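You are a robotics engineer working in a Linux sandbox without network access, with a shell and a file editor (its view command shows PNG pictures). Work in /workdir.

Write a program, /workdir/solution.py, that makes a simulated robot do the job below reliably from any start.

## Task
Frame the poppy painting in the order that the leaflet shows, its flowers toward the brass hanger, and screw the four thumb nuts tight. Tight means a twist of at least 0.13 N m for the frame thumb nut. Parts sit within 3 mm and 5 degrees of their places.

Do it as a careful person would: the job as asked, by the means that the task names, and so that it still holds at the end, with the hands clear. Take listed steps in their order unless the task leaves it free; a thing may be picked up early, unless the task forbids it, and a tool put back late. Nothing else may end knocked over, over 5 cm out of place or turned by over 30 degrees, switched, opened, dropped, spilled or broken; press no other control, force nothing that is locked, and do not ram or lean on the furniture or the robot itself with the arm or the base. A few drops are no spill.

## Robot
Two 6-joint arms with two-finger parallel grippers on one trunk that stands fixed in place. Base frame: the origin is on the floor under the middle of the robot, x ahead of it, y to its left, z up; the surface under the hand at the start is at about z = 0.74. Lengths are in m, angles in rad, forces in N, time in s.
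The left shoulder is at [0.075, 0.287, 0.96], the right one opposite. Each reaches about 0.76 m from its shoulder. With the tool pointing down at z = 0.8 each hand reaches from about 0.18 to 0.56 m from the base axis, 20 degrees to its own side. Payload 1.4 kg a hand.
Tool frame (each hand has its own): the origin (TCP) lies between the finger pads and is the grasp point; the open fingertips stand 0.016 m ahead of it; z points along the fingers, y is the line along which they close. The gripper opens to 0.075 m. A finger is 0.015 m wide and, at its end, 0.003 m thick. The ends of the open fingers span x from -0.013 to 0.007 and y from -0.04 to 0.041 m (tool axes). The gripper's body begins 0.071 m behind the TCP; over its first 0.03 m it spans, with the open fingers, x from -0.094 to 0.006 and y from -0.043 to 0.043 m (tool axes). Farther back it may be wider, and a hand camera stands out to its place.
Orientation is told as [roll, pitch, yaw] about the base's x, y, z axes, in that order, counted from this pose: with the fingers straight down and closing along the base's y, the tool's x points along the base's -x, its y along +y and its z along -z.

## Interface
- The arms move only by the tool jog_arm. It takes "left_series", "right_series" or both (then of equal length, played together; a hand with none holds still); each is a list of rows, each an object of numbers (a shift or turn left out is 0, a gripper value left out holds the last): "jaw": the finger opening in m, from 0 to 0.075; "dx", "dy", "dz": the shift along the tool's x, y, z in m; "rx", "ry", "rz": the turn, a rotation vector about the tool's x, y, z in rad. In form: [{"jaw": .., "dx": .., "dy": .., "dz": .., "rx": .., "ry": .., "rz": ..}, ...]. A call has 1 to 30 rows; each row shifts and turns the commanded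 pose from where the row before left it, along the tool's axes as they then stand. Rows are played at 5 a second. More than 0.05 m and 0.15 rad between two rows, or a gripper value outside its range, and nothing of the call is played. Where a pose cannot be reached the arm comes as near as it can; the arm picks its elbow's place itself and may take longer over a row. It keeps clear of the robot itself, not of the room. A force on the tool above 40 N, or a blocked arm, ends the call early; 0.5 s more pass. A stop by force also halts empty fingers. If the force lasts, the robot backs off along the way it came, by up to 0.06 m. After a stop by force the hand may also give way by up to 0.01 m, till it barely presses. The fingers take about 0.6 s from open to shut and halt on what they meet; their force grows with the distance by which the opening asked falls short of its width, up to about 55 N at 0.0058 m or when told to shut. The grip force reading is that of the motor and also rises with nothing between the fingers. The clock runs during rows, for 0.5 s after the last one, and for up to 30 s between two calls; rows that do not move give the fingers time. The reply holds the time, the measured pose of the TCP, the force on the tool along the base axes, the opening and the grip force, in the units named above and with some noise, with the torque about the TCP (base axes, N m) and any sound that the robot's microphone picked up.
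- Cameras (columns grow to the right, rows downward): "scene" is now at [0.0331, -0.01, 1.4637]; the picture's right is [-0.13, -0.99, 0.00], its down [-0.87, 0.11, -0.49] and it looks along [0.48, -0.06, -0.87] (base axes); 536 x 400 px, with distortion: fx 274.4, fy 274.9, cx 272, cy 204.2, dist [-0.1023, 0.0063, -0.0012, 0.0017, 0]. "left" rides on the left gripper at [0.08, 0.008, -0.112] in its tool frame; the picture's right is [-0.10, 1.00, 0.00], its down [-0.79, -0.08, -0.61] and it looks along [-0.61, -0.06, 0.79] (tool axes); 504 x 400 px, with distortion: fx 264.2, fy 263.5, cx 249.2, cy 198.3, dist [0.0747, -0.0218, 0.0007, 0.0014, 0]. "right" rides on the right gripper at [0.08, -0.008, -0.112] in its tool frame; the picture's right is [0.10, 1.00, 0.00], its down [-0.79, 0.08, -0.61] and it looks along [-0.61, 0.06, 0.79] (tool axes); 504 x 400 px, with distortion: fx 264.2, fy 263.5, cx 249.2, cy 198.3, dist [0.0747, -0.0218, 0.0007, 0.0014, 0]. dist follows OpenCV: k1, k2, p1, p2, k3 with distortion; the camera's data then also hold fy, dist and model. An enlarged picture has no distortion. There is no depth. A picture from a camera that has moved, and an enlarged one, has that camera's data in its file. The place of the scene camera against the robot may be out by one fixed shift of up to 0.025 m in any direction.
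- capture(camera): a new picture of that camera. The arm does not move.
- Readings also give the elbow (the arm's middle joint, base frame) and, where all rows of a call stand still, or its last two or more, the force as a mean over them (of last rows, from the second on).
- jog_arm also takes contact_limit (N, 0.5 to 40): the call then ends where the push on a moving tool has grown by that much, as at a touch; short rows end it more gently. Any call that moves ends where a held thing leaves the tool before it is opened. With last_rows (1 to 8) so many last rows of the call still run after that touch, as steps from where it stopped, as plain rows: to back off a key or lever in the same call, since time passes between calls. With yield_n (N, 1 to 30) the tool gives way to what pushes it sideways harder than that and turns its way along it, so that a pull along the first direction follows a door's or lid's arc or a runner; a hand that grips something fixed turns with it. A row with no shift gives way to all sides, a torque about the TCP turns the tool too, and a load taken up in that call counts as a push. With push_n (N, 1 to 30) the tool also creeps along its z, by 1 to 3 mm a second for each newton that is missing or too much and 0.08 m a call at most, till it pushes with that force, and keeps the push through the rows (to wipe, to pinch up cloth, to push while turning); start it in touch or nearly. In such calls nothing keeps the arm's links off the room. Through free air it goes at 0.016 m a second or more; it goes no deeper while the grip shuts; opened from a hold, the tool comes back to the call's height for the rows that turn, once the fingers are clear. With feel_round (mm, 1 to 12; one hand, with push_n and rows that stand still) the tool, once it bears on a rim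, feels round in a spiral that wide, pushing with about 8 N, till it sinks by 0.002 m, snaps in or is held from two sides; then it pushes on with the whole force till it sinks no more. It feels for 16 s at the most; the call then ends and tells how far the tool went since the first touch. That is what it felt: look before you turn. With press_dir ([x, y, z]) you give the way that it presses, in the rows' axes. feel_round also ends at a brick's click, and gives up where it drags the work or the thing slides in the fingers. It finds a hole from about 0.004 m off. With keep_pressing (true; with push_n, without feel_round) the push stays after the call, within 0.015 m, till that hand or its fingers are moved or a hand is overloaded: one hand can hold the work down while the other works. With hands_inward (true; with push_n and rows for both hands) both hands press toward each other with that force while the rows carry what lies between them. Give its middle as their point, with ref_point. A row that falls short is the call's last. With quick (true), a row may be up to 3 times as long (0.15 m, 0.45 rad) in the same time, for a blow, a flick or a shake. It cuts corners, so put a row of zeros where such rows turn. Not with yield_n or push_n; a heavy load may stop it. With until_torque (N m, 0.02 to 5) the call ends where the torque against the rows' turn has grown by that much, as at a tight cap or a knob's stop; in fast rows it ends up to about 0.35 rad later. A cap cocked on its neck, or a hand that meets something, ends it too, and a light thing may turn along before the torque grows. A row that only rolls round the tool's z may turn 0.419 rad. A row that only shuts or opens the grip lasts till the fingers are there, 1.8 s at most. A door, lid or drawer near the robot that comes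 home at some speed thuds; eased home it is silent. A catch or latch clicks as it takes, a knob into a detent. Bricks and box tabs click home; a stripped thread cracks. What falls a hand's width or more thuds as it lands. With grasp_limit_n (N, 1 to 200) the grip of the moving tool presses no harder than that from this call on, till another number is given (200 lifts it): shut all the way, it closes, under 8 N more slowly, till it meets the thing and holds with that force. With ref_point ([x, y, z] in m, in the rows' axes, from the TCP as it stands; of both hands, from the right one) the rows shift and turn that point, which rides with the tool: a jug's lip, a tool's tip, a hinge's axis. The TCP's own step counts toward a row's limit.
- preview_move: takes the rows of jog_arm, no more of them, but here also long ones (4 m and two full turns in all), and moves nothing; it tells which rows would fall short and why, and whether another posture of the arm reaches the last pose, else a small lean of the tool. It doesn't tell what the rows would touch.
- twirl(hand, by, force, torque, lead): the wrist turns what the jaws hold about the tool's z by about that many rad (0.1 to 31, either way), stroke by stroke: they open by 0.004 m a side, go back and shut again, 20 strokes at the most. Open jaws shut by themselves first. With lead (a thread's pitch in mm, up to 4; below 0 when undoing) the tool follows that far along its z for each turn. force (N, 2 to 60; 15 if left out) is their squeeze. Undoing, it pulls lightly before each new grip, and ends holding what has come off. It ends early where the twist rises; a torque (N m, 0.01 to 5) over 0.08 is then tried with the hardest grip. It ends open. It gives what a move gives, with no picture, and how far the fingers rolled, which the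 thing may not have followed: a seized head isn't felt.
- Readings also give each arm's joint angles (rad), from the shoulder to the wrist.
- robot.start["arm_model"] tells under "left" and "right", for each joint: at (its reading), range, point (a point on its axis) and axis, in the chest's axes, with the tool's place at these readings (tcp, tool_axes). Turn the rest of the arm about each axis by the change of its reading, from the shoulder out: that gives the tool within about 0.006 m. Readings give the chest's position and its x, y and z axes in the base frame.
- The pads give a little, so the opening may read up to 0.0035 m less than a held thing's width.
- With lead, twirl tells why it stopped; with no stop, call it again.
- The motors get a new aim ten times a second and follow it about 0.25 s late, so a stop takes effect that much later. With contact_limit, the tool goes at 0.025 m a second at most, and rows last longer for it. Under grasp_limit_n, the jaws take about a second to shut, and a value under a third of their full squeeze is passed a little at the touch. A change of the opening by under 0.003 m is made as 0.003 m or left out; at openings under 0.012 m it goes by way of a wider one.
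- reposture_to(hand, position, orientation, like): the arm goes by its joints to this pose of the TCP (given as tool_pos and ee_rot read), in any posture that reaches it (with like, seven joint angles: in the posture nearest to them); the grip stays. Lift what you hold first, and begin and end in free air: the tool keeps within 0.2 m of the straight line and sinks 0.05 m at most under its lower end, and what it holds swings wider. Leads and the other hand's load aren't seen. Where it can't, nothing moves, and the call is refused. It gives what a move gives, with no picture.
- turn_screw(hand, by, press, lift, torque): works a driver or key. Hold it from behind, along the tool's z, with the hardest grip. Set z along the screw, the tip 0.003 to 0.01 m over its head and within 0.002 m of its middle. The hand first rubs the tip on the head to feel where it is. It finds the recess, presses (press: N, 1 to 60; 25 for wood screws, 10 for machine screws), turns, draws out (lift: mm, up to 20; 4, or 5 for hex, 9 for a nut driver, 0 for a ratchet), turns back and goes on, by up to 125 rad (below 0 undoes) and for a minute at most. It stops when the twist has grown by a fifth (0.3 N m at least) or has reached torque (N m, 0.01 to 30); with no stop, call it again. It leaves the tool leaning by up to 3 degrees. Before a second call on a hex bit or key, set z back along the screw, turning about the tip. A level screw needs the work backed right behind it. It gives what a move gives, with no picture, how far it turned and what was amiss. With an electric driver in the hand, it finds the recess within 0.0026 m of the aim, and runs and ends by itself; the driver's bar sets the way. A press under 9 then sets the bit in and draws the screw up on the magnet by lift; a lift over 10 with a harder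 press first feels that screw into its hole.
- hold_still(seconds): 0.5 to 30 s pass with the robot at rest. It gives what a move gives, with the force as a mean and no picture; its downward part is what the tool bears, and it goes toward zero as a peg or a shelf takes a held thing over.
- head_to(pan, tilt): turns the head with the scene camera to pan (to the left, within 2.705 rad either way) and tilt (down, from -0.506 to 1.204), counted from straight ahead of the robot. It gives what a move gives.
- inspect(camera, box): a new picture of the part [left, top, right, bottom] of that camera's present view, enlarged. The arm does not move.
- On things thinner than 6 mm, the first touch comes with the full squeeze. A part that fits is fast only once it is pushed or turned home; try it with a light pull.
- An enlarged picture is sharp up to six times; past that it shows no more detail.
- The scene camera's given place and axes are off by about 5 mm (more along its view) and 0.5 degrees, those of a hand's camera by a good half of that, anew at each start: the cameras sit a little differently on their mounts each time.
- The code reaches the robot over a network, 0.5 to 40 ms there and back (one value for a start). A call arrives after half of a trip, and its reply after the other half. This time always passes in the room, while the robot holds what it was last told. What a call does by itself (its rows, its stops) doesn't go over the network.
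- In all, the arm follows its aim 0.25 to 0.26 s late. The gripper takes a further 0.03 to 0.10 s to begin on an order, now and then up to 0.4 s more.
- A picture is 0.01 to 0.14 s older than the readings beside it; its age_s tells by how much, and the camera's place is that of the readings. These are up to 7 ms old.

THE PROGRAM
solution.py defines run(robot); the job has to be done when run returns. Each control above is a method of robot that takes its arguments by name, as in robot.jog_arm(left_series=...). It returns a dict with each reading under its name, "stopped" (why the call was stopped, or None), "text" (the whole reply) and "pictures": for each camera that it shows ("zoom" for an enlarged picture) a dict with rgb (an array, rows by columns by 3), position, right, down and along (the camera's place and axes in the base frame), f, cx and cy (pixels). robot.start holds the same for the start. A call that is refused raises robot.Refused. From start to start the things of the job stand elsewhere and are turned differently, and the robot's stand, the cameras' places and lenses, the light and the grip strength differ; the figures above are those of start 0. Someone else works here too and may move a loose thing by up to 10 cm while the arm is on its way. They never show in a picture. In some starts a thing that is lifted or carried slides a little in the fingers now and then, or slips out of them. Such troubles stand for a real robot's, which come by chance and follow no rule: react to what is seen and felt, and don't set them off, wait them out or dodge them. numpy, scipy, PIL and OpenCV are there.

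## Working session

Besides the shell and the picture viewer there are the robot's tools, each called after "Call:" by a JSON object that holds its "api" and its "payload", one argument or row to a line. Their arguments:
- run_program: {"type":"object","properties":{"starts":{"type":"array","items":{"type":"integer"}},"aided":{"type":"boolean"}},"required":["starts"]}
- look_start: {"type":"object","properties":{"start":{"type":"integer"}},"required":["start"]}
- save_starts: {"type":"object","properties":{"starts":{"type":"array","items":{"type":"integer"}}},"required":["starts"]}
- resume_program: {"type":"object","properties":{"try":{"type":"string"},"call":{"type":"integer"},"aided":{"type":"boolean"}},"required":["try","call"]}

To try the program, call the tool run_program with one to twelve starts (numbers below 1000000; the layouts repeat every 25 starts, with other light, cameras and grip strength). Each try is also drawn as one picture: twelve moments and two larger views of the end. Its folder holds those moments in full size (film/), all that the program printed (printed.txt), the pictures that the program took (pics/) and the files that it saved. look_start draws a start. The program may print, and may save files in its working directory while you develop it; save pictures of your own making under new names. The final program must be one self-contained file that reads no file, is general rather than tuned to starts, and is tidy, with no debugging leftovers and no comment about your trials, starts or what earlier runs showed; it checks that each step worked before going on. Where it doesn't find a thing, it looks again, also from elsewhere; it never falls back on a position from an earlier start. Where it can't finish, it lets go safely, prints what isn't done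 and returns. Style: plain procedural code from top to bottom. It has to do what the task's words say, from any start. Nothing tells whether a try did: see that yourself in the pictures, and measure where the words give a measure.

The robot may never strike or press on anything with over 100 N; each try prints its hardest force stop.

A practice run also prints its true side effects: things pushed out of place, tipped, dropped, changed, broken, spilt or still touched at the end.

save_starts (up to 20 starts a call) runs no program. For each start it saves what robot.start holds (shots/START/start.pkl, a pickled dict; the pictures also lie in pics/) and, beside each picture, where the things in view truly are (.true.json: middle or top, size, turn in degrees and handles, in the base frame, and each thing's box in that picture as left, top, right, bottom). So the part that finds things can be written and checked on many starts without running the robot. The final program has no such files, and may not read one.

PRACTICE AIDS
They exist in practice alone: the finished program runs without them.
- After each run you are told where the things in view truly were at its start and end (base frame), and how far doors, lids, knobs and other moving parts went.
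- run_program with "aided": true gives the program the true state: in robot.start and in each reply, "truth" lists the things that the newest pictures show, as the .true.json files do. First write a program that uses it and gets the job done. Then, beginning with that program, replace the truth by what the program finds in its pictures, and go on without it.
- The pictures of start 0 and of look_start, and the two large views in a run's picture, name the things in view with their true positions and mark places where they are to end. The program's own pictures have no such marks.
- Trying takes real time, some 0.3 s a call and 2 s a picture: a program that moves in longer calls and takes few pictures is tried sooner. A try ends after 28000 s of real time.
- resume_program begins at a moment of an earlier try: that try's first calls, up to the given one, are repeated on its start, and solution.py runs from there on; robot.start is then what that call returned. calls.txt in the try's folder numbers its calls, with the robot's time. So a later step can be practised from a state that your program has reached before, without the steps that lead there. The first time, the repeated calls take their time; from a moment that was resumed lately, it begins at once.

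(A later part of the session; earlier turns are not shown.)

```bash
cd /workdir/dev; cat lay.py
```

```text
# ---------------------------------------------------------------- the layers

PINCHED = ('painting', 'pane')


def pickings(name):
    """For each hand, the grips that can pick a layer up where it lies, each with its ease and its angles."""
    T, things = W.parts[name]['T'], obstacles(LAYERS[:LAYERS.index(name) + 1])
    grips, picks = (pinch_grips(name), pinch_picks) if name in PINCHED else (border_grips(name), border_picks)
    return {hand: [(grip, *pick) for grip, *pick in zip(grips, *picks(hand, grips, T, things)) if pick[0] > 0]
            for hand in SIDE}


def choose(name, picks, B):
    """The easiest way to lay a layer into the back, if that stands at B. None if there is no way."""
    ways = []
    things = obstacles(LAYERS[:LAYERS.index(name) + 1] + ['back']) + [dict(W.parts['back'], T=B)]
    for hand, flip in itertools.product([hand for hand in picks if picks[hand]], (0, np.pi)[:1 + (name != 'painting')]):
        grips, seat = [pick[0] for pick in picks[hand]], flat(0, 0, SEAT[name], flip)
        if name in PINCHED:
            places = pinch_places(hand, grips, B @ seat, things)
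        else:
            places = border_places(hand, grips, B @ flat(0, 0, WALL_H + 0.002, flip), things)
        for (grip, a, *pick), b, *place in zip(picks[hand], *places):
            awkward = grip.cost + (0.2 * (sum(pick) + place[0]) + 30 * place[2] - 0.45 if name in PINCHED else 0)
            if b > 0:
                ways.append(SimpleNamespace(hand=hand, grip=grip, seat=seat, pick=pick, place=place,
                                            score=min(a, b) - awkward + 0.03 * (hand == W.last)))
    return max(ways, key=lambda way: way.score, default=None)


def place_back():
    """If the hands cannot easily lay everything into the back where it stands, turn it and bring it nearer."""
    picks = {name: pickings(name) for name in LAYERS}

    def hardship(B, names=PINCHED):
        ways = [choose(name, picks[name], B) for name in names]
        return 1 - min(way.score if way else -2 for way in ways)

    def ending(poses):
        return 6 * np.maximum(np.maximum(*[reach_to(hand, poses[..., :3, 3]) for hand in SIDE]) - 0.56, 0)

    trail('WAYS', [round(float(hardship(W.parts['back']['T'], [name])), 2) for name in LAYERS])
    if hardship(W.parts['back']['T'], LAYERS) > 0.55:
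        slide_back(ending, lambda B: 3 * hardship(B))


def measure_load(hand, name, view):
    """See how a held part sits in the fingers: a pinched sheet by the scene camera, others by the hand's own."""
    carry_loads()
    pivot, spread = inv(W.arms[hand].load[1])[:3, 3], [0.002, 0.002, 0.002, 0.03, 0.03, 0.02]
    if name in PINCHED:
        view = enlarge('scene', np.vstack([apply(W.parts[n]['T'], corners_of(n)) for n in (name, 'back')]), 0.08)
        back = fit_part('back', W.parts['back']['T'], [view], [0.003, 0.003, 0, 0, 0, 0.01], (8, 5, 3, 2))
        view['T'], spread = W.parts['back']['T'] @ inv(back.T) @ view['T'], [0.003, 0.003, 0.0003, 0.01, 0.01, 0.04]
    fit = fit_part(name, W.parts[name]['T'], [view], spread, (11, 7, 4, 3, 2), pivot)
    if fit.share < 0.7:
        slid = seek(name, view, tool(hand), [(0.02, 0.002), (0, 1), (0.02, 0.002), (0, 1), (0.24, 0.02), (0, 1)])
        other = fit_part(name, slid, [view], spread, (7, 4, 3, 2), pivot)
        trail('slid?', gap(fit.T, other.T) * 1000, fit.share, other.share)
        if other.share > fit.share + 0.06 and other.count > fit.count:
            fit = other
    seen = accept(name, fit, [view])
    hold(hand, name)
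    return seen


def take_by_border(hand, name, way):
    grip_border(hand, name, way.grip.T, way.grip.width, 200 if name == 'frame' else 15)
    rise(hand, 0.045, 0.008)
    measure_load(hand, name, capture(hand))


def pinch_path(grip, dips, jaws, tilts, count=11):
    """Poses in a sheet's axes, and openings, with the lower finger under the sheet's edge; each goes from .. to."""
    rows = np.column_stack([np.linspace(*span, count) for span in (dips, jaws, tilts)])
    return np.array([under_edge(grip, *row) for row in rows]), rows[:, 1]


def take_by_pinch(hand, name, way):
    """Reach under a sheet's edge, nip it lightly, tip it up until it lies flat between the fingers and lift it."""
    arm, grip, (dip, tilt) = W.arms[hand], way.grip, way.pick

    def at(back, height=0.0):
        return shifted(W.parts[name]['T'] @ scoop(grip, dip, back), height * UP)

    use(hand)
    travel(hand, at(0.018, 0.04), PINCH_JAW)
    first_sight(hand, name)
    line(hand, at(0.022, 0.008), 0.008)
    take_up_miss(hand, 0.7)
    sight(hand, name)
    W.touched.add(name)
    line(hand, at(0.016), 0.003)
    line(hand, at(0), 0.004)
    sight(hand, name)
    trail('scooped', miss_of(hand, at(0)) * 1000)
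    T, nip = W.parts[name]['T'], OVERLAP * np.tan(dip) + THICK[name]
    through(hand, steps(intended(hand), T @ under_edge(grip, dip, nip), 0.0015), [PINCH_JAW, nip + 0.003], grasp_limit_n=5)
    set_jaw(hand, 0.0, 6)
    trail('nipped', arm.jaw, nip)
    poses = T @ pinch_path(grip, (dip, tilt), (nip, THICK[name]), (0.0, tilt))[0]
    if through(hand, poses):
        line(hand, poses[-1], 0.005)
    set_jaw(hand, 0.0, 4, grasp_limit_n=30)
    trail('closed', arm.jaw)
    if arm.jaw < 0.0005:
        raise Setback(f'the fingers missed the {name}')
    arm.load, arm.taken = (name, inv(grip.T)), tool(hand)
    rise(hand, 0.035, 0.01)


def holding_at(hand, T):
    """The tool's pose that puts the held part at a pose in the back's axes."""
    return W.parts['back']['T'] @ T @ inv(W.arms[hand].load[1])


def come_over(hand, name, T, point, back, near):
    """Bring the held part to a pose in the back's axes, until the cameras show a point of it near its goal."""
    arm = W.arms[hand]

    def miss():
        d = miss_of(hand, holding_at(hand, T), apply(arm.load[1], point))
        trail('over', name, d * 1000)
        return norm(d[:3] * [1, 1, 0.4]) + 0.06 * abs(d[5])

    travel(hand, shifted(holding_at(hand, T), (STUD_H + 0.025 - apply(T, point)[2]) * UP))
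    seen = [measure_load(hand, name, first_sight(hand, 'back'))]
    settle(hand, lambda: holding_at(hand, T), W.parts['back']['T'][:3, :3] @ back, lambda: miss() < near,
           lambda: seen.append(measure_load(hand, name, sight(hand, 'back'))), 6)
    if not any(seen) or miss() > 0.006:
        put_back(hand)
        raise Setback(f'the {name} could not be brought over its place')


def lay_in(hand, name, way):
    """Dip one corner of a sheet into the pocket, slide it to the side wall, push its edge to the far wall and let go."""
    arm, side = W.arms[hand], way.grip.side
    edge = edge_frame(side)
    tilt = way.place[0] if name in PINCHED else 0.008 / half_length(side)
    sign = -1 if (inv(edge) @ way.grip.T)[1, 0] > 0 else 1
    roll, low = sign * 0.005 / half_length(side + 1), max(SEAT[name] - 0.002, WALL_H - 0.008)
    corner = apply(edge, [2 * half_length(side), -sign * half_length(side + 1), 0])
    axes = (way.seat @ edge)[:3, :3] * [1, -sign, 1]

    def sheet(ahead, aside, height, tilt=tilt, roll=0.0):
        return shifted(way.seat @ tipped(side, tilt, roll), axes @ [ahead, aside, height - SEAT[name]])

    come_over(hand, name, sheet(-0.004, -0.003, WALL_H + 0.004, roll=roll), corner, axes @ [0, -0.002, 0.022], 0.002)
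    mark(name + '_over')
    marks = [sheet(-0.004, -0.003, low, roll=roll), sheet(-0.004, 0.004, low, roll=roll), sheet(-0.003, 0.003, low),
             sheet(0.005, 0.002, low)]
    marks.append(sheet(0.005, 0.002, SEAT[name] - 0.0005) if name in PINCHED else sheet(0.005, 0.002, SEAT[name] + 0.003, 0))
    marks = [intended(hand)] + [holding_at(hand, T) for T in marks]
    through(hand, [T for A, B in zip(marks, marks[1:]) for T in steps(A, B, 0.002) + [B]])
    true_pose(name)
    W.parts['back']['T'] = W.parts['back']['T'] @ pose(axes @ [0.003, 0.001, 0])
    load, arm.load = arm.load[1], None
    if name in PINCHED:
        poses, jaws = pinch_path(way.grip, (tilt, way.place[1]), (0.013, 0.02), (tilt, letting_go(name, side, way.place[2])))
        poses = W.parts['back']['T'] @ shifted(way.seat @ poses, 0.002 * axes[:, 0]) @ inv(load @ way.grip.T)
        set_jaw(hand, 0.013, 3)
        through(hand, poses[1:], jaws[1:])
        line(hand, poses[-1] @ pose([0, 0, -0.022]), 0.003)
    else:
        set_jaw(hand, way.grip.width + 0.007, 3)
    W.parts[name]['T'] = W.parts['back']['T'] @ way.seat
    rise(hand, 0.04)


def in_back(name, points):
    return apply(inv(W.parts['back']['T']) @ W.parts[name]['T'], points)


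def lay_on(hand, name, way):
    """Lower the frame over the studs."""
    holes = SQUARE * [STUD_X, STUD_Y, 0]
    for _ in range(6):
        come_over(hand, name, shifted(way.seat, (STUD_H + 0.003 - WALL_H) * UP), np.zeros(3), 0.015 * UP, 0.0009)
        mark(name + '_over')
        rise(hand, STUD_H - 0.008 - in_back(name, holes)[:, 2].mean(), 0.002)
        measure_load(hand, name, sight(hand, 'back'))
        trail('tops', in_back(name, holes)[:, 2] * 1000)
        true_pose(name)
        if in_back(name, holes)[:, 2].max() < STUD_H - 0.002:
            break
        rise(hand, 0.03, 0.006)
    else:
        raise Setback('the frame does not go over the studs')
    rise(hand, WALL_H - 0.001 - in_back(name, holes)[:, 2].mean(), 0.003)
    W.arms[hand].load = None
    set_jaw(hand, way.grip.width + 0.007, 3)
    W.parts[name]['T'] = W.parts['back']['T'] @ way.seat
    rise(hand, 0.05)


def viewpoint(hand, side):
    """A tool pose to the left or right of the line from the shoulder, from which the camera sees into the back."""
    arm, middle = W.arms[hand], place_of('back')
    aside, lean, short, up = np.array(list(itertools.product((0.3, 0.55, 0.8, 1.05), (-0.1, 0.1, 0.3, 0.5),
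                                                             (-0.03, 0, 0.03, 0.06), (0.09, 0.12)))).T
    heading = bearing(hand, middle) + side * aside
    poses = pose(middle + np.column_stack([-short * np.cos(heading), -short * np.sin(heading), up]), tool_axes(heading, lean))
    rim = apply(W.parts['back']['T'], lattice((1, 0.5), (1, 0.5), (0, 1)) * [FRAME_X, FRAME_Y, 0] + WALL_H * UP)
    blind = finger_mask(dict(arm.whole, T=arm.camera), np.eye(4), OPEN)
    uv = np.array([project(dict(arm.whole, T=T @ arm.camera), rim) for T in poses])
    shown = (in_view(arm.whole, uv, 5) & (sample(blind, uv) < 0.5)).mean(1)
    able = np.minimum(ease(hand, [(poses, OPEN, obstacles())]), 0.3)
    return poses[(3 * able + shown + 0.25 * aside - 0.3 * lean - 2 * up - short).argmax()]


def look_from_both_sides(hand, anchor, rider):
    """Two enlarged views of the back, placed by the part that is the anchor. The rider keeps its place on that part."""
    views, riding = [], inv(W.parts[anchor]['T']) @ W.parts[rider]['T']
    for T in sorted([viewpoint(hand, side) for side in (1, -1)], key=lambda T: norm(gap(tool(hand), T)[3:])):
        travel(hand, T, OPEN)
        first_sight(hand, anchor)
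        W.parts[rider]['T'] = W.parts[anchor]['T'] @ riding
        view = enlarge(hand, apply(W.parts['back']['T'], corners_of('back')))
        locate(hand, view, [anchor])
        views.append(dict(view, T=inv(W.parts[anchor]['T']) @ tool(hand) @ W.arms[hand].camera))
    return [dict(view, T=W.parts[anchor]['T'] @ view['T']) for view in views]


def studs_show(hand):
    """Whether the studs stand out of the frame's holes. One of them may be hidden."""
    views = look_from_both_sides(hand, 'frame', 'back')
    holes = apply(W.parts['frame']['T'], SQUARE * [STUD_X, STUD_Y, 0] + FRAME_H * UP)
    scores = [max(find_pin(view, hole, STUD_R, STUD_H - FRAME_TOP, 0.003)[1] for view in views) for hole in holes]
    trail('SEAT frame', np.array(scores), views=views, things=([W.parts['frame']], scenery(['frame'])))
    true_pose('frame')
    return sorted(scores)[1] > 0.35


def examine(hand, name):
    """Find how the newest sheet lies in the back. Returns whether it is in its seat, not on one wall or two."""
    views = look_from_both_sides(hand, 'back', name)
    B, step, guesses = W.parts['back']['T'], WALL_H - SEAT[name], [W.parts[name]['T']]
    flip = flat(0, 0, 0, np.round(yaw_of(inv(B) @ guesses[0]) / np.pi) * np.pi)
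    for i, j in itertools.product((0, 1, -1), repeat=2):
        height, slope = (0.75, 0.25) if i and j else (0.5 * bool(i or j), 0.5)
        guesses.append(B @ pose([0.002 * i, 0.002 * j, SEAT[name] + step * height],
                                turn(np.array([j / SHEET_Y, -i / SHEET_X, 0]) * step * slope)) @ flip)
    fits = [fit_part(name, T, views, [0.003, 0.003, 0.002, 0.03, 0.03, 0.03], (12, 7, 4, 2)) for T in guesses]
    best = max(fits, key=lambda fit: fit.share * fit.count)
    true_pose(name)
    if best.share < 0.35 or best.count < 60:
        trail('NOT SEEN', name, share=best.share, count=best.count, views=views, things=([dict(W.parts[name], T=best.T)], scenery([name])))
        raise Setback(f'the {name} is not in the back')
    W.parts[name]['T'] = best.T
    trail('SEAT', name, 'over', overhang(name)[0].mean(1) * 1000, 'high', overhang(name)[1].mean(1) * 1000, [round(float(f.share), 2) for f in fits], share=best.share, count=best.count, views=views, things=([W.parts[name]], scenery([name])))
    return overhang(name)[1].max() < max(0.5 * step, 0.0018)


def overhang(name):
    """For each side of the pocket, how far a sheet reaches over its wall and how high it lies there, at both ends."""
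    ends = [apply(inv(edge_frame(side)), in_back(name, SQUARE * [SHEET_X, SHEET_Y, 0])) for side in range(4)]
    ends = np.array([sorted(e[np.argsort(e[:, 0])[:2]].tolist(), key=lambda p: p[1]) for e in ends])
    return -ends[..., 0] - 0.001, ends[..., 2] - SEAT[name]


def nudge(name):
    """Push a sheet that lies on a wall into the pocket, through that wall's gap."""
    over, high = overhang(name)
    side = int((over.mean(1) + 0.3 * high.mean(1)).argmax())
    start = max(over[side].max(), 0) + 0.006
    poses, costs = pushes(side, 0.006 * np.sign(over[side, 1] - over[side, 0]), start)
    inward, things = edge_frame(side)[:3, 0], obstacles([name])
    stages = [(W.parts['back']['T'] @ shifted(poses, d), 0, things) for d in (0 * UP, (start + 0.003) * inward, 0.04 * UP)]
    scores = {hand: ease(hand, stages) - costs + 0.2 * (hand == W.last) for hand in SIDE}
    hand = max(scores, key=lambda hand: scores[hand].max())
    T = poses[scores[hand].argmax()]
    trail('NUDGE', name, hand, side, start, scores[hand].max())

    def at(ahead, height):
        return W.parts['back']['T'] @ shifted(T, ahead * inward + height * UP)

    use(hand)
    travel(hand, at(0, 0.04), 0.0)
    first_sight(hand, 'back')
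    settle(hand, lambda: at(0, 0.012), 0.02 * UP, lambda: norm(miss_of(hand, at(0, 0.012))[:3]) < 0.002,
           lambda: sight(hand, 'back'), 3)
    line(hand, at(0, 0), 0.004)
    line(hand, at(start + 0.003, 0), 0.002)
    line(hand, at(start - 0.005, 0), 0.003)
    W.parts[name]['T'] = shifted(W.parts[name]['T'], W.parts['back']['T'][:3, :3] @ inward * max(over[side].mean(), 0))
    rise(hand, 0.05)


def absorb(name):
    """From now on a layer counts as a part of the back. Under the pane the sheets look duller."""
    back, thing = W.parts['back'], W.parts.pop(name)
    blocks = thing['blocks'] + SEAT[name] * np.r_[UP, UP, 0, 0]
    if name == 'frame':
        turned = np.round((yaw_of(thing['T']) - yaw_of(back['T'])) / np.pi) * np.pi
        back['T'] = flat(*thing['T'][:2, 3], TABLE, yaw_of(thing['T']) - turned)
        back['blocks'] = np.vstack([back['blocks'], blocks])
    else:
        back['filling'] = back['filling'] + list(blocks)
    if name == 'pane':
        dull = {PAINT['red']: 'glazed red', PAINT['cream']: 'glazed cream', PAINT['table']: 'glazed cream'}
        back['filling'] = [np.r_[b[:6], [PAINT[dull.get(paint, 'unsure')] for paint in b[6:]]] for b in back['filling']]
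    W.laid.append(name)


def seated(name):
    """Whether the newest layer lies in its seat. A sheet that has only caught on a wall is pushed in."""
    T = inv(W.parts['back']['T']) @ W.parts[name]['T']
    if norm(T[:2, 3]) > 0.012 or abs(T[1, 0]) > 0.12:
        return False
    if name == 'frame':
        return studs_show(W.last)
    for _ in range(5):
        if examine(W.last, name):
            return True
        nudge(name)
    return examine(W.last, name)


def take(name):
    """Pick a layer up in a way that also lets the hand lay it in."""
    W.way = choose(name, pickings(name), W.parts['back']['T'])
    if not W.way:
        if name in THICK and norm(in_back(name, np.zeros(3))[:2]) < 0.06:
            nudge(name)
        raise Setback(f'no hand can bring the {name} to the back')
    trail('WAY', name, W.way.hand, W.way.score, W.way.grip.side, np.degrees(W.way.pick + W.way.place), W.way.grip.cost)
    (take_by_pinch if name in PINCHED else take_by_border)(W.way.hand, name, W.way)


def stack(name):
    """Lay one layer in its place and see that it lies there."""
    if held() or not seated(name):
        if not held():
            take(name)
        (lay_on if name == 'frame' else lay_in)(W.way.hand, name, W.way)
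        mark(name + '_laid')
        if not seated(name):
            raise Setback(f'the {name} does not lie flat')
    absorb(name)
    mark(name)
```

```bash
cd /workdir/dev; cat nut.py main.py trail.py
```

```text
# ---------------------------------------------------------------- the nuts

NUT_JAW, NUT_LEAN = 0.04, 0.26
HEADINGS = np.radians(np.arange(-150, 151, 5))
LEANS = (NUT_LEAN, 0.38, 0.5, 0.1, -0.05, 0.62, 0.74, 0.82, 0.88, 0.92, 0.95, 0.98)
PITCH, FREE_TURNS, SEATED, MOST_TURNS = 0.0008, 5.2, 5.9, 12
TIGHT = 0.205


def nut_grips(foot, headings, lean):
    """Tool poses round a nut. The fingertips stay low, unless the hand leans so far that its camera needs the room."""
    R, higher = tool_axes(headings, lean), 0.05 * max(lean - 0.88, 0)
    corner = spin(2, headings) @ [0.0045 * lean + 0.4 * higher - 0.0068, 0, 0.0028 + higher]
    return pose(foot + corner - R @ [0.006, 0, TIP], R)


def nut_pick(hand, foot, things, leans=LEANS):
    """The ease, heading and lean of the best way to straddle a nut. Small leans come first."""
    headings, best = bearing(hand, foot) + HEADINGS, (0.0, 0.0, 0.0)
    for lean in leans:
        low = nut_grips(foot, headings, lean)
        score = ease(hand, [(low, NUT_JAW, things), (shifted(low, 0.06 * UP), NUT_JAW, things)])
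        k = (np.minimum(score, 0.7) - 0.1 * np.abs(HEADINGS)).argmax()
        if score[k] > best[0]:
            best = (score[k], headings[k], lean)
        if best[0] > 0.4:
            break
    return best


def widest_stroke(hand, foot, things):
    """The lean, and the first and last heading, of the longest turn that the hand can make round a nut."""
    headings, best = bearing(hand, foot) + HEADINGS, (0.0, 0.0, 0.0)
    for lean in LEANS[:3]:
        able = ease(hand, [(nut_grips(foot, headings, lean), NUT_JAW, things)]) > 0.15
        for first, last in np.flatnonzero(np.diff(np.r_[0, able, 0])).reshape(-1, 2):
            if headings[last - 1] - headings[first] > best[1] - best[2] + 0.3:
                best = (lean, headings[last - 1], headings[first])
    return best


def see_nut(hand, foot, reach):
    """How far a nut stands from where it is expected, as the hand's camera shows it. None if it does not show."""
    top = foot + NUT_H * UP
    view = enlarge(hand, top + SQUARE * (reach + 0.012))
    near = find_brass(view, top, reach) if reach > 0.01 else top
    seen, clarity = find_nut(view, find_nut(view, near, min(reach, 0.008))[0], 0.004)
    trail('nut seen', (seen - top) * 1000, clarity=clarity, views=[view], things=([part('nut', pose(seen - NUT_H * UP))], []))
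    return seen - top if clarity > 0.7 and norm(seen - top) < reach + 0.012 else None


def sight_nut(hand, foot, reach):
    """Make the hand's pose agree with a nut's. From a low angle the nut's top cannot be measured."""
    arm = W.arms[hand]
    ray = foot + NUT_H * UP - (tool(hand) @ arm.camera)[:3, 3]
    shift = see_nut(hand, foot, reach) if -ray[2] > 0.33 * norm(ray) else None
    if shift is not None:
        arm.fix = pose(-shift) @ arm.fix
    return shift is not None


def straddle(hand, foot, heading, lean):
    """Bring the open fingers down on either side of a nut."""
    T = nut_grips(foot, heading, lean)
    use(hand)
    travel(hand, shifted(T, 0.065 * UP), NUT_JAW)
    if not sight_nut(hand, foot, 0.02):
        raise Setback('a nut is not where it was')
    for height in (0.016, 0.002):
        line(hand, shifted(T, height * UP), 0.007)
        take_up_miss(hand, 0.8)
        sight_nut(hand, foot, 0.008)
    line(hand, T, 0.003)
    trail('straddle', miss_of(hand, T) * 1000)


def touch_down(hand, T):
    """Lower the tool to a pose and on, until what it holds bears on something."""
    line(hand, T, 0.003)
    heights = [tool(hand)[2, 3]]
    while len(heights) < 3 or heights[-3] - heights[-1] > 0.0018:
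        if len(heights) > 9:
            raise Setback('the nut meets nothing where it is put down')
        rise(hand, -0.003, 0.002)
        heights.append(tool(hand)[2, 3])
        trail('down', (heights[-2] - heights[-1]) * 1000)


def lift_nut(hand, name, heading, lean):
    arm = W.arms[hand]
    straddle(hand, place_of(name), heading, lean)
    grasp(hand, 2 * NUT_R, 25)
    load = inv(tool(hand)) @ W.parts[name]['T']
    arm.load = (name, shifted(load, [0, -load[1, 3], 0]))
    rise(hand, 0.05)


def fetch(hand, name, heading, lean):
    """Bring a nut that can only be reached with a low hand to a free place nearer by."""
    things = obstacles([name])
    places = place_of(name) + lattice((0.35, 0.0125), (0.25, 0.0125), (0, 1))
    places = places[(np.abs(reach_to(hand, places) - 0.44) < 0.08) & (np.abs(places[:, 1]) < 0.4)]
    places = places[distance(places + 0.005 * UP, things, 0.04) > 0.035]
    headings = np.array([bearing(hand, place) for place in places])
    score = ease(hand, [(nut_grips(places, headings, angle), NUT_JAW, things) for angle in (lean, NUT_LEAN)])
    k = (np.minimum(score, 0.6) - norm(places - place_of(name), axis=1)).argmax()
    trail('FETCH', name, lean, places[k] * 1000, score[k])
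    if score[k] <= 0:
        raise Setback('there is no room to put a nut down')
    lift_nut(hand, name, heading, lean)
    T = nut_grips(places[k], headings[k], lean)
    travel(hand, shifted(T, 0.04 * UP))
    touch_down(hand, shifted(T, 0.002 * UP))
    W.arms[hand].load = None
    set_jaw(hand, NUT_JAW, 3)
    W.parts[name]['T'] = pose(places[k])
    rise(hand, 0.06)


def take_nut(hand):
    """Pick up a loose nut. Those near the frame go first, as they would be in the way."""
    for _ in range(2):
        picks = {name: nut_pick(hand, place_of(name), obstacles([name])) for name in loose_nuts()}
        names = [name for name in picks if picks[name][0] > 0]
        if not names:
            raise Setback('no loose nut is within reach')
        name = min(names, key=lambda name: (picks[name][2] != NUT_LEAN) + norm(place_of(name) - place_of('back')))
        trail('NUT', name, place_of(name) * 1000, picks[name])
        if picks[name][2] == NUT_LEAN:
            return lift_nut(hand, name, *picks[name][1:])
        fetch(hand, name, *picks[name][1:])
    raise Setback('a nut could not be brought near enough')


def measure_nut(hand):
    """See how the held nut sits in the fingers, taking its height as known. Returns how far it has moved there."""
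    arm = W.arms[hand]
    name, shift = arm.load[0], see_nut(hand, place_of(arm.load[0]), 0.008)
    if shift is None:
        return 0.0
    ray = place_of(name) + NUT_H * UP + shift - (tool(hand) @ arm.camera)[:3, 3]
    shift -= ray * shift[2] / ray[2]
    W.parts[name]['T'] = pose(place_of(name) + shift)
    hold(hand, name)
    trail('nut in hand', shift * 1000)
    return norm(shift)


def put_nut(hand, k):
    """Touch the frame with the held nut to learn its height, then slip it over a stud and let go."""
    arm = W.arms[hand]
    name, heading = arm.load[0], nut_pick(hand, stud(k, STUD_H), obstacles(arm.load[:1]), [NUT_LEAN])[1]
    R, ahead = tool_axes(heading, NUT_LEAN), rz(heading)[:, 0]
    beside = W.parts['back']['T'][:3, :3] @ (SQUARE[k] * [-0.03, -0.003, 0])

    def over(height, aside):
        return pose(stud(k, height) + aside - R @ arm.load[1][:3, 3], R)

    def foot():
        """The height of the nut's foot. Under pressure the links take up a sixth of what the readings fall short."""
        return place_of(name)[2] - TABLE + (tool(hand)[2, 3] - intended(hand)[2, 3]) / 6

    def sight_stud():
        view = enlarge(hand, stud(k) + SQUARE * 0.03)
        shift, score = find_pin(view, stud(k), STUD_R, STUD_H - FRAME_TOP, 0.009)
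        trail('pin', shift * 1000, score=score, views=[view], things=([dict(W.parts['back'], T=shifted(W.parts['back']['T'], shift))], []))
        if score > 0.4:
            arm.fix = pose(-shift) @ arm.fix

    def learn_height():
        line(hand, over(STUD_H + 0.015, beside), 0.008)
        line(hand, over(FRAME_TOP + 0.012, beside), 0.008)
        take_up_miss(hand)
        touch_down(hand, over(FRAME_TOP, beside))
        trail('touch', (foot() - FRAME_TOP) * 1000, (tool(hand)[2, 3] - intended(hand)[2, 3]) * 1000)
        arm.fix = pose((FRAME_TOP - foot()) * UP) @ arm.fix
        line(hand, over(STUD_H + 0.015, beside), 0.008)

    travel(hand, over(STUD_H + 0.025, beside))
    first_sight(hand, 'back')
    measure_nut(hand)
    learn_height()
    for along in 0.0004 + 0.0012 * np.array([0, 1, -1, 0, 2, -2, 0.5, -0.5, 1.5, -1.5]):
        def goal():
            return over(STUD_H + 0.013, along * ahead)

        if measure_nut(hand) > 0.0015:
            learn_height()
        settle(hand, goal, 0.014 * UP, lambda: norm(miss_of(hand, goal(), arm.load[1][:3, 3])[:2]) < 0.0006, sight_stud)
        trail('over stud', miss_of(hand, goal(), arm.load[1][:3, 3]) * 1000)
        carry_loads()
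        rise(hand, STUD_H - 0.011 - foot(), 0.003)
        trail('ON STUD', round(along, 4), (foot() - STUD_H) * 1000, (place_of(name) - stud(k, STUD_H)) * 1000)
        true_nut(stud(k), k)
        if -0.0082 < foot() - STUD_H < -0.003:
            break
        rise(hand, 0.025, 0.008)
    else:
        put_back(hand)
        raise Setback('the nut does not go over its stud')
    arm.load = None
    set_jaw(hand, NUT_JAW, 3)
    del W.parts[name]
    rise(hand, 0.03)


def note_nuts():
    """The nuts that are on their threads count as a part of the back."""
    W.parts['back']['rods'] = np.vstack([shape_of('back')[1]] + [
        [*(SQUARE[k, :2] * [STUD_X, STUD_Y]), NUT_R, FRAME_TOP + COLLAR_H, FRAME_TOP + NUT_H, PAINT['brass']] for k in W.turned])


def screw(hand, k):
    """Run a nut down in light strokes. Then turn it with the hardest grip, bit by bit, until the wrist feels it tight."""
    arm = W.arms[hand]
    lean, first, last = widest_stroke(hand, stud(k), obstacles(['back']))
    trail('SCREW', k, lean, first, last)
    if first - last < 1.0:
        raise Setback('there is no room to turn a nut')
    marks, shifts = np.linspace(last, first, 4), np.zeros((4, 3))

    def foot():
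        return stud(k) + UP * max(0.005 - PITCH * W.turned.get(k, 0) / (2 * np.pi), 0)

    def sweep(start, end, step, jaw=None, lower=0.0):
        headings = np.linspace(start, end, int(abs(end - start) / step) + 2)[1:]
        feet = foot() - lower * UP + np.column_stack([np.interp(headings, marks, shift) for shift in shifts.T])
        return through(hand, nut_grips(feet, headings, lean), jaw, quick=step > 0.12)

    def look(i):
        shift = see_nut(hand, foot() + shifts[i], 0.008)
        return np.zeros(3) if shift is None else shift

    def twist():
        """How much more the wrist feels than in free turning. A high value is read three times."""
        felt = [arm.twist - np.clip(np.median(free), 0.05, 0.12)]
        free.append(arm.twist)
        while felt[0] > TIGHT - 0.05 and len(felt) < 3:
            set_jaw(hand, 0.0, 1)
            felt.append(felt[0] + arm.twist - free[-1])
        trail('TURN', k, '%.2f' % (W.turned[k] / 2 / np.pi), now, twist=arm.twist, rise=np.array(felt), jaw=arm.jaw)
        return np.mean(felt)

    straddle(hand, foot(), marks[1], lean)
    W.turned.setdefault(k, 0.0)
    note_nuts()
    for i, j in ((1, 0), (0, 2), (2, 3)):
        sweep(marks[i], marks[j], 0.3)
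        shifts[j] += look(j)
    trail('shifts', shifts.ravel() * 1000)
    now, free, twists = first, [0.08], [0.0] * 8
    while k not in W.tight:
        if W.turned[k] > MOST_TURNS * 2 * np.pi:
            del W.turned[k]
            note_nuts()
            raise Setback('a nut has not caught its thread')
        if now < first:
            sweep(now, first, 0.36, NUT_JAW)
            shifts += look(3)
        hard = W.turned[k] > FREE_TURNS * 2 * np.pi - 0.5
        grasp(hand, 2 * NUT_R, 200 if hard else 8)
        now, stop = first, None
        while now > last + 0.05 and k not in W.tight and not stop:
            step = 2 * np.pi if not hard else 0.3 if W.turned[k] < SEATED * 2 * np.pi else 0.16
            step = min(step, now - last)
            stop = sweep(now, now - step, 0.1 if hard else 0.3, lower=0.002 * (W.turned[k] == 0))
            now, W.turned[k] = now - step, W.turned[k] + step
            twists.append(twist() if hard else 0.0)
            if twists[-1] > TIGHT or min(twists[-4:]) > TIGHT - 0.05:
                W.tight.append(k)
            elif min(twists[-8:]) > 0.07:
                raise Setback('the frame turns along with a nut')
        set_jaw(hand, NUT_JAW, 2)
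        true_nut(stud(k), k)
    rise(hand, 0.05)


def fasten(hand):
    """Put a nut on one more stud and screw it tight. If no bare stud or no nut can be got at, slide the frame first."""
    bare = [k for k in range(4) if k not in W.tight]

    def stroke(k, B):
        foot, things = apply(B, SQUARE[k] * [STUD_X, STUD_Y, 0] + FRAME_TOP * UP), obstacles(['back'] + held())
        _, first, last = widest_stroke(hand, foot, things)
        return (first - last) * (nut_pick(hand, foot + 0.01 * UP, things, [NUT_LEAN])[0] > 0.15)

    def blocked(B):
        """For each loose nut, whether the hand cannot get at it."""
        frame = [dict(W.parts['back'], T=B)]
        return [nut_pick(hand, place_of(name), obstacles([name, 'back']) + frame)[0] <= 0 for name in loose_nuts()]

    def ending(poses):
        far = np.maximum(reach_to(hand, apply_each(poses, SQUARE[bare] * [STUD_X, STUD_Y, 0])) - 0.5, 0)
        nuts = apply_each(inv(poses), np.reshape([place_of(name) for name in loose_nuts()], (-1, 3)))
        room = norm(np.maximum(np.abs(nuts[..., :2]) - [FRAME_X, FRAME_Y], 0), axis=-1)
        return 20 * far.min(-1) + np.minimum(6 * far, 0.25 + far).sum(-1) + 8 * np.maximum(0.06 - room, 0).sum(-1)

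    started, B = [k for k in bare if k in W.turned], W.parts['back']['T']
    if not (started or held()) and (max(stroke(k, B) for k in bare) < 2.4 or all(blocked(B))):
        slide_back(ending, lambda B: 0.05 * sum(4 - stroke(k, B) for k in bare) + 0.5 * np.mean(blocked(B) or 0))
    k = max(started or bare, key=lambda k: stroke(k, W.parts['back']['T']))
    if not started:
        if not held():
            take_nut(hand)
        mark(f'nut{len(W.tight)}_held')
        put_nut(hand, k)
        mark(f'nut{len(W.tight)}_on')
    screw(hand, k)
    mark(f'nut{len(W.tight) - 1}_tight')


# ---------------------------------------------------------------- the job

LOOKOUTS = np.array([(0.40, 0.2, 0, 0.2, 0), (0.42, 0.08, -0.9, 0.55, 0), (0.34, 0.12, 0.2, 0.1, -0.9),
                     (0.48, 0.2, 0.1, 0.6, 0.6)])


def calibrate(hand):
    """Learn where an arm truly is from four looks at the table."""
    arm, s, looks = W.arms[hand], SIDE[hand], []
    use(hand)
    for x, y, heading, lean, roll in LOOKOUTS + [0, 0, 0, 0.1, 0] * np.array(W.setbacks % 3):
        travel(hand, pose([x, s * y, 0.9], tool_axes(s * heading, lean, s * roll)), OPEN)
        set_jaw(hand, OPEN, 1)
        looks.append((capture(hand), arm.q.copy(), arm.slack))
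    find_fingertips(hand, [look[0] for look in looks])
    blind = finger_mask(dict(arm.whole, T=arm.camera), np.eye(4), arm.jaw)
    for view, arm.q, arm.slack in looks:
        arm.fix = np.eye(4)
        locate(hand, dict(view, blind=blind), wide=0.09 if arm.notes else 0.16)
    trail('MODEL', hand, len(arm.notes), np.degrees(arm.model[:6]), arm.model[6:] * 1000)
    if len(arm.notes) < 2:
        raise Setback(f'the {hand} camera does not find the parts')


def insist(step, *arguments):
    """Carry out a step. After a setback, look at the table anew and try again."""
    for attempt in range(5):
        try:
            if attempt:
                for hand in SIDE:
                    back_off(hand)
            if attempt and step is not survey:
                survey()
            return step(*arguments)
        except (Setback, W.robot.Refused) as trouble:
            print('Setback:', trouble)
            trail('SETBACK', trouble)
            mark(f'setback{W.setbacks}')
            W.setbacks += 1
    raise Setback('five tries in a row have failed')


def give_up(hand):
    try:
        put_back(hand)
        park(hand)
    except (Setback, W.robot.Refused) as trouble:
        print('Setback:', trouble)


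def work():
    for name in LAYERS:
        if name not in W.laid:
            insist(stack, name)
    while len(W.tight) < 4:
        insist(survey)
        insist(fasten, 'right')
    for hand in SIDE:
        park(hand)


def run(robot):
    robot = Spy(robot)
    vars(W).update(robot=robot, arms={hand: new_arm(robot.start, hand) for hand in SIDE}, parts={}, room=[],
                   scene_fix=np.eye(4), last='right', touched=set(), laid=[], turned={}, tight=[], setbacks=0)
    try:
        insist(survey)
        for hand in SIDE:
            insist(calibrate, hand)
        mark('ready')
        insist(place_back)
        mark('placed')
        work()
        print('The painting is framed and the four nuts are tight.')
    except Setback as trouble:
        for hand in SIDE:
            give_up(hand)
        print(f'Stopped: {trouble}. Not laid:', ', '.join(n for n in LAYERS if n not in W.laid) or 'nothing',
              f'- nuts not tight: {4 - len(W.tight)}.')
    trail('END', W.laid, W.tight, W.setbacks)

import pickle, time
_T=dict(n=0,t0=time.time(),log=open('trail.txt','w'))
np.set_printoptions(precision=2,suppress=True,linewidth=220)
def _draw(view,things,others):
    im=np.clip(view['rgb'],0,255).astype(np.uint8)[:,:,::-1].copy()
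    if view['blind'] is not None:
        cs,_=cv2.findContours((view['blind']>0).astype(np.uint8),cv2.RETR_LIST,cv2.CHAIN_APPROX_NONE); cv2.drawContours(im,cs,-1,(255,128,0),1)
    if things:
        X,n,step=outline(view,things,others)
        if len(X):
            f,st,us=find_edges(view,X,n,step,3)
            for uv,a,b,c in zip(project(view,X),f,st,us):
                if c: cv2.circle(im,tuple(np.round(uv*16).astype(int).tolist()),14,(0,255,0) if b>0.2 and abs(a)<0.9*max(1,view['f'][0]/900) else (0,0,255),-1,cv2.LINE_AA,4)
    return im
def trail(tag,*a,views=None,things=None,**k):
    s=f"[{_T.get('calls',0)} {_T.get('clock',0):.0f}s {time.time()-_T['t0']:.0f}r] {tag} "+' '.join(str(x) for x in a)+' '+' '.join(f'{n}={round(float(v),4) if isinstance(v,(float,np.floating)) else v}' for n,v in k.items())
    if views is not None:
        _T['n']+=1; s+=f" pic={_T['n']}"
        ims=[_draw(v,*(things or ([],[]))) for v in views]; H=max(i.shape[0] for i in ims)
        if not _T.get('lean'): pickle.dump((tag,a,[dict(v,rgb=cv2.imencode('.jpg',np.clip(v['rgb'],0,255).astype(np.uint8),[cv2.IMWRITE_JPEG_QUALITY,98,cv2.IMWRITE_JPEG_SAMPLING_FACTOR,cv2.IMWRITE_JPEG_SAMPLING_FACTOR_444])[1],blind=None if v['blind'] is None else np.packbits(v['blind']>0)) for v in views],things,{h:(tool(h),m.jaw) for h,m in W.arms.items()}),open(f"v{_T['n']:03d}.pkl",'wb'))
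        cv2.imwrite(f"v{_T['n']:03d}.jpg",np.hstack([cv2.copyMakeBorder(i,0,H-i.shape[0],0,0,0) for i in ims]))
    _T['log'].write(s+'\n'); _T['log'].flush()
class Spy:
    def __init__(s,r): s._r=r; s.start=r.start; s.Refused=r.Refused
    def __getattr__(s,n):
        f=getattr(s._r,n)
        def call(**k):
            r=f(**k); _T['calls']=_T.get('calls',0)+1; _T['clock']=r.get('clock',_T.get('clock',0)); _T['last']=r if 'right_moment' in r else _T.get('last')
            if n in('capture','inspect'):
                for c,p in r.get('pictures',{}).items(): p['src']=(_T['calls'],k.get('camera'),n)
            if r.get('truth') is not None: _T['truth']=r['truth']
            if 'sound' in r['text'] or 'heard' in r['text']: trail('SOUND',[l for l in r['text'].split('\n') if 'sound' in l or 'heard' in l])
            return r
        return call
_view_of=view_of
def view_of(p): return dict(_view_of(p),src=p.get('src'))
_KIND={'frame back':'back','poppy painting':'painting','red window mount':'red','cream window mount':'cream','gilt slip':'gilt','acrylic pane':'pane','walnut frame':'frame','frame thumb nut':'nut'}
def _truth():
    if W.robot.start.get('truth') is None: return [],None
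    tr=W.robot.inspect(camera='scene',box=[0,0,536,400]).get('truth') or []
    b=[t for t in tr if t['name']=='frame back']
    return tr,(flat(*b[0]['centre'][:2],0.74,np.radians(b[0]['yaw']))@pose([0,-0.012,0]) if b else None)
def true_pose(name):
    tr,B=_truth()
    for t in tr:
        if _KIND.get(t['name'])==name:
            trail('TRUE',name,t['centre'],'yaw',t['yaw'],'tilt',t['tilt'],t['foot_top_z'],'in back',None if B is None else (apply(inv(B),t['centre'])*1000).round(1),'back',None if B is None else ((B[:2,3]*1000).round(),np.degrees(yaw_of(B)).round().item()))
def true_nut(near,k):
    tr,B=_truth(); nuts=[t for t in tr if t['name']=='frame thumb nut']
    if nuts and B is not None:
        S=apply(B,SQUARE[k]*[STUD_X,STUD_Y,0]); t=min(nuts,key=lambda t:norm(np.array(t['centre'][:2])-S[:2]))
        trail('TRUE nut',t['centre'],'yaw',t['yaw'],'tilt',t['tilt'],t['foot_top_z'],'back',(B[:2,3]*1000).round(),np.degrees(yaw_of(B)).round())

def mark(tag):
    d={k:v for k,v in vars(W).items() if k!='robot'}
    pickle.dump((d,_T.get('calls',0)),open(f"mark_{tag}.pkl",'wb')); trail('MARK',tag,'call',_T.get('calls',0))
def unmark(robot,run,tag):
    import glob
    d,_T['calls']=pickle.load(open(sorted(glob.glob(f'/workdir/runs/{run}*'))[0]+f'/mark_{tag}.pkl','rb')); vars(W).update(d); W.robot=Spy(robot)
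    if run<'035':
        for t in list(W.parts.values())+W.room:
            for b in list(t['blocks'])+t['filling']: b[6:]=np.where(b[6:]==10,11,b[6:])
            for b in t['rods']: b[5]=11 if b[5]==10 else b[5]
        for a in W.arms.values(): a.adrift=False
        if 'pane' in W.laid:
            dull = {PAINT['red']: 'glazed red', PAINT['cream']: 'glazed cream', PAINT['table']: 'glazed cream'}
            back=W.parts['back']; back['filling'] = [np.r_[b[:6], [PAINT[dull.get(paint, 'unsure')] for paint in b[6:]]] for b in back['filling']]
    if run<'036': W.room=W.room[1:]
    if run<'039':
        W.touched=set(n for n in W.laid if n in LAYERS)|set(held()); W.laid=[n for n in W.laid if n in LAYERS]
        if tag.startswith('setback') and len(W.laid)<6: W.touched.add(LAYERS[len(W.laid)])
    return W.robot
```

```bash
cd /workdir/dev; cat res.sh mk.sh show.py dbg.py ed.py; ls /workdir/runs | tail -15; grep -n "SETBACK\|MARK setback" /workdir/runs/040_*/trail.txt | cut -c1-170
```

```text
#!/bin/bash
# res.sh RUN TAG [extra python line]
cat > res.py <<P

def run(robot):
    robot = unmark(robot, '$1', '$2')
    try:
        ${3:-pass}
        work()
        print('The painting is framed and the four nuts are tight.')
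    except Setback as trouble:
        print('Stopped', trouble)
    trail('END', W.laid, W.tight, W.setbacks)
P
./mk.sh geo kin vis ctl plan act find shove lay nut trail main res; grep "MARK $2 " ../runs/$1/trail.txt
#!/bin/bash
cd /workdir/dev; for f in "$@"; do cat $f.py; done > ../solution.py; python3 -m py_compile ../solution.py
import sys,cv2,numpy as np
# show.py run cols scale n n n ...
run=sys.argv[1]; cols=int(sys.argv[2]); s=float(sys.argv[3])
import glob
d=sorted(glob.glob(f'/workdir/runs/{run}*'))[0]
ims=[]
for n in sys.argv[4:]:
    for k in (range(int(n.split('-')[0]),int(n.split('-')[-1])+1)):
        im=cv2.imread(f'{d}/v{k:03d}.jpg')
        if im is None: continue
        im=cv2.resize(im,None,fx=s,fy=s,interpolation=cv2.INTER_AREA); cv2.putText(im,str(k),(4,16),0,0.55,(255,255,255),2); ims.append(im)
W=max(i.shape[1] for i in ims); H=max(i.shape[0] for i in ims)
ims=[cv2.copyMakeBorder(i,0,H-i.shape[0],0,W-i.shape[1],0) for i in ims]
while len(ims)%cols: ims.append(ims[0]*0)
cv2.imwrite('/tmp/a.png',np.vstack([np.hstack(ims[i:i+cols]) for i in range(0,len(ims),cols)]))
import json,sys,glob,pickle
import numpy as np, cv2
from util import loadpic,grid
np.set_printoptions(precision=4,suppress=True,linewidth=180)
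def load(*names):
    g={}
    exec(''.join(open('/workdir/dev/'+n+'.py').read() for n in names),g)
    return g
def draw(g,view,things,others=[],s=1.0):
    im=cv2.resize(np.clip(view['rgb'],0,255).astype(np.uint8)[:,:,::-1].copy(),None,fx=s,fy=s,interpolation=cv2.INTER_CUBIC)
    X,n,step=g['outline'](view,things,others)
    if len(X):
        f,st,us=g['find_edges'](view,X,n,step,3)
        for uv,a,b,c in zip(g['project'](view,X),f,st,us):
            col=(255,0,255) if not c else (0,255,0) if b>0.2 and abs(a)<0.9 else (0,0,255)
            cv2.circle(im,tuple(np.round(((uv+0.5)*s-0.5)*16).astype(int).tolist()),16,col,-1,cv2.LINE_AA,4)
    return im

def loadv(run,n):
    tag,a,views,things,tools=pickle.load(open(sorted(glob.glob(f'/workdir/runs/{run}*'))[0]+f'/v{n:03d}.pkl','rb'))
    for v in views:
        v['rgb']=cv2.imdecode(v['rgb'],1).astype(np.float32)
        if v['blind'] is not None: v['blind']=np.unpackbits(v['blind']).reshape(v['rgb'].shape[:2]).astype(np.float32)
    return tag,a,views,things,tools

def tile(ims,cols,f='/tmp/a.png'):
    W_=max(i.shape[1] for i in ims); H=max(i.shape[0] for i in ims)
    ims=[cv2.copyMakeBorder(i,0,H-i.shape[0],0,W_-i.shape[1],0) for i in ims]
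    while len(ims)%cols: ims.append(ims[0]*0)
    cv2.imwrite(f,np.vstack([np.hstack(ims[i:i+cols]) for i in range(0,len(ims),cols)]))
def sub(f,a,b,n=1):
    f='/workdir/dev/'+f
    s=open(f).read(); assert s.count(a)>=1,(f,a); assert n!=1 or s.count(a)==1,(f,a,s.count(a)); open(f,'w').write(s.replace(a,b))
038_start111
038_start112
039_start100
040_start101
040_start104
040_start105
040_start106
040_start107
040_start112
040_start113
040_start114
040_start115
040_start116
040_start117
040_start118
/workdir/runs/040_start101/trail.txt:285:[208 398s 503r] SETBACK the frame is not where it was 
/workdir/runs/040_start101/trail.txt:286:[208 398s 503r] MARK setback0 call 208 
/workdir/runs/040_start104/trail.txt:108:[82 145s 181r] SETBACK the red slipped out of the fingers 
/workdir/runs/040_start104/trail.txt:109:[82 145s 181r] MARK setback0 call 82 
/workdir/runs/040_start104/trail.txt:142:[99 178s 235r] SETBACK the red is not where it was 
/workdir/runs/040_start104/trail.txt:143:[99 178s 235r] MARK setback1 call 99 
/workdir/runs/040_start104/trail.txt:176:[114 212s 278r] SETBACK the red is not where it was 
/workdir/runs/040_start104/trail.txt:177:[114 212s 278r] MARK setback2 call 114 
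/workdir/runs/040_start104/trail.txt:210:[129 244s 322r] SETBACK the red is not where it was 
/workdir/runs/040_start104/trail.txt:211:[129 244s 323r] MARK setback3 call 129 
/workdir/runs/040_start104/trail.txt:244:[144 277s 363r] SETBACK the red is not where it was 
/workdir/runs/040_start104/trail.txt:245:[144 277s 363r] MARK setback4 call 144 
/workdir/runs/040_start106/trail.txt:63:[47 82s 104r] SETBACK the fingers missed the painting 
/workdir/runs/040_start106/trail.txt:64:[47 82s 104r] MARK setback0 call 47 
/workdir/runs/040_start106/trail.txt:508:[365 620s 753r] SETBACK the fingers did not close on the part 
/workdir/runs/040_start106/trail.txt:509:[365 620s 753r] MARK setback1 call 365 
/workdir/runs/040_start107/trail.txt:549:[484 789s 1188r] SETBACK the fingers did not close on the part 
/workdir/runs/040_start107/trail.txt:550:[484 789s 1188r] MARK setback0 call 484 
/workdir/runs/040_start107/trail.txt:562:[499 811s 1206r] SETBACK a nut is not where it was 
/workdir/runs/040_start107/trail.txt:563:[499 811s 1206r] MARK setback1 call 499 
/workdir/runs/040_start107/trail.txt:575:[510 829s 1219r] SETBACK a nut is not where it was 
/workdir/runs/040_start107/trail.txt:576:[510 829s 1219r] MARK setback2 call 510 
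/workdir/runs/040_start107/trail.txt:588:[521 847s 1234r] SETBACK a nut is not where it was 
/workdir/runs/040_start107/trail.txt:589:[521 847s 1234r] MARK setback3 call 521 
/workdir/runs/040_start107/trail.txt:601:[532 864s 1246r] SETBACK a nut is not where it was 
/workdir/runs/040_start107/trail.txt:602:[532 864s 1246r] MARK setback4 call 532 
/workdir/runs/040_start113/trail.txt:62:[46 80s 103r] SETBACK the fingers missed the painting 
/workdir/runs/040_start113/trail.txt:63:[46 80s 103r] MARK setback0 call 46 
/workdir/runs/040_start114/trail.txt:202:[144 272s 375r] SETBACK the gilt slipped out of the fingers 
/workdir/runs/040_start114/trail.txt:203:[144 272s 375r] MARK setback0 call 144 
/workdir/runs/040_start114/trail.txt:712:[762 1142s 1756r] SETBACK a nut could not be brought near enough 
/workdir/runs/040_start114/trail.txt:713:[762 1142s 1756r] MARK setback1 call 762 
/workdir/runs/040_start116/trail.txt:469:[408 681s 961r] SETBACK the nut 3 slipped out of the fingers 
/workdir/runs/040_start116/trail.txt:470:[408 681s 961r] MARK setback0 call 408 
/workdir/runs/040_start116/trail.txt:801:[871 1247s 1936r] SETBACK no loose nut is within reach 
/workdir/runs/040_start116/trail.txt:802:[871 1247s 1936r] MARK setback1 call 871 
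/workdir/runs/040_start116/trail.txt:857:[958 1323s 2039r] SETBACK no loose nut is within reach 
/workdir/runs/040_start116/trail.txt:858:[958 1323s 2039r] MARK setback2 call 958 
/workdir/runs/040_start116/trail.txt:882:[996 1350s 2071r] SETBACK no loose nut is within reach 
/workdir/runs/040_start116/trail.txt:883:[996 1350s 2071r] MARK setback3 call 996 
/workdir/runs/040_start116/trail.txt:907:[1034 1378s 2103r] SETBACK no loose nut is within reach 
/workdir/runs/040_start116/trail.txt:908:[1034 1378s 2103r] MARK setback4 call 1034 
/workdir/runs/040_start116/trail.txt:932:[1072 1406s 2138r] SETBACK no loose nut is within reach 
/workdir/runs/040_start116/trail.txt:933:[1072 1406s 2138r] MARK setback5 call 1072 
/workdir/runs/040_start117/trail.txt:130:[94 171s 213r] SETBACK the red slipped out of the fingers 
/workdir/runs/040_start117/trail.txt:131:[94 171s 213r] MARK setback0 call 94 
/workdir/runs/040_start117/trail.txt:541:[467 770s 1100r] SETBACK a nut is not where it was 
/workdir/runs/040_start117/trail.txt:542:[467 770s 1100r] MARK setback1 call 467 
/workdir/runs/040_start117/trail.txt:574:[502 818s 1142r] SETBACK the nut 2 slipped out of the fingers 
/workdir/runs/040_start117/trail.txt:575:[502 818s 1142r] MARK setback2 call 502 
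/workdir/runs/040_start117/trail.txt:863:[906 1355s 2055r] SETBACK the fingers did not close on the part 
/workdir/runs/040_start117/trail.txt:864:[906 1355s 2055r] MARK setback3 call 906 
```

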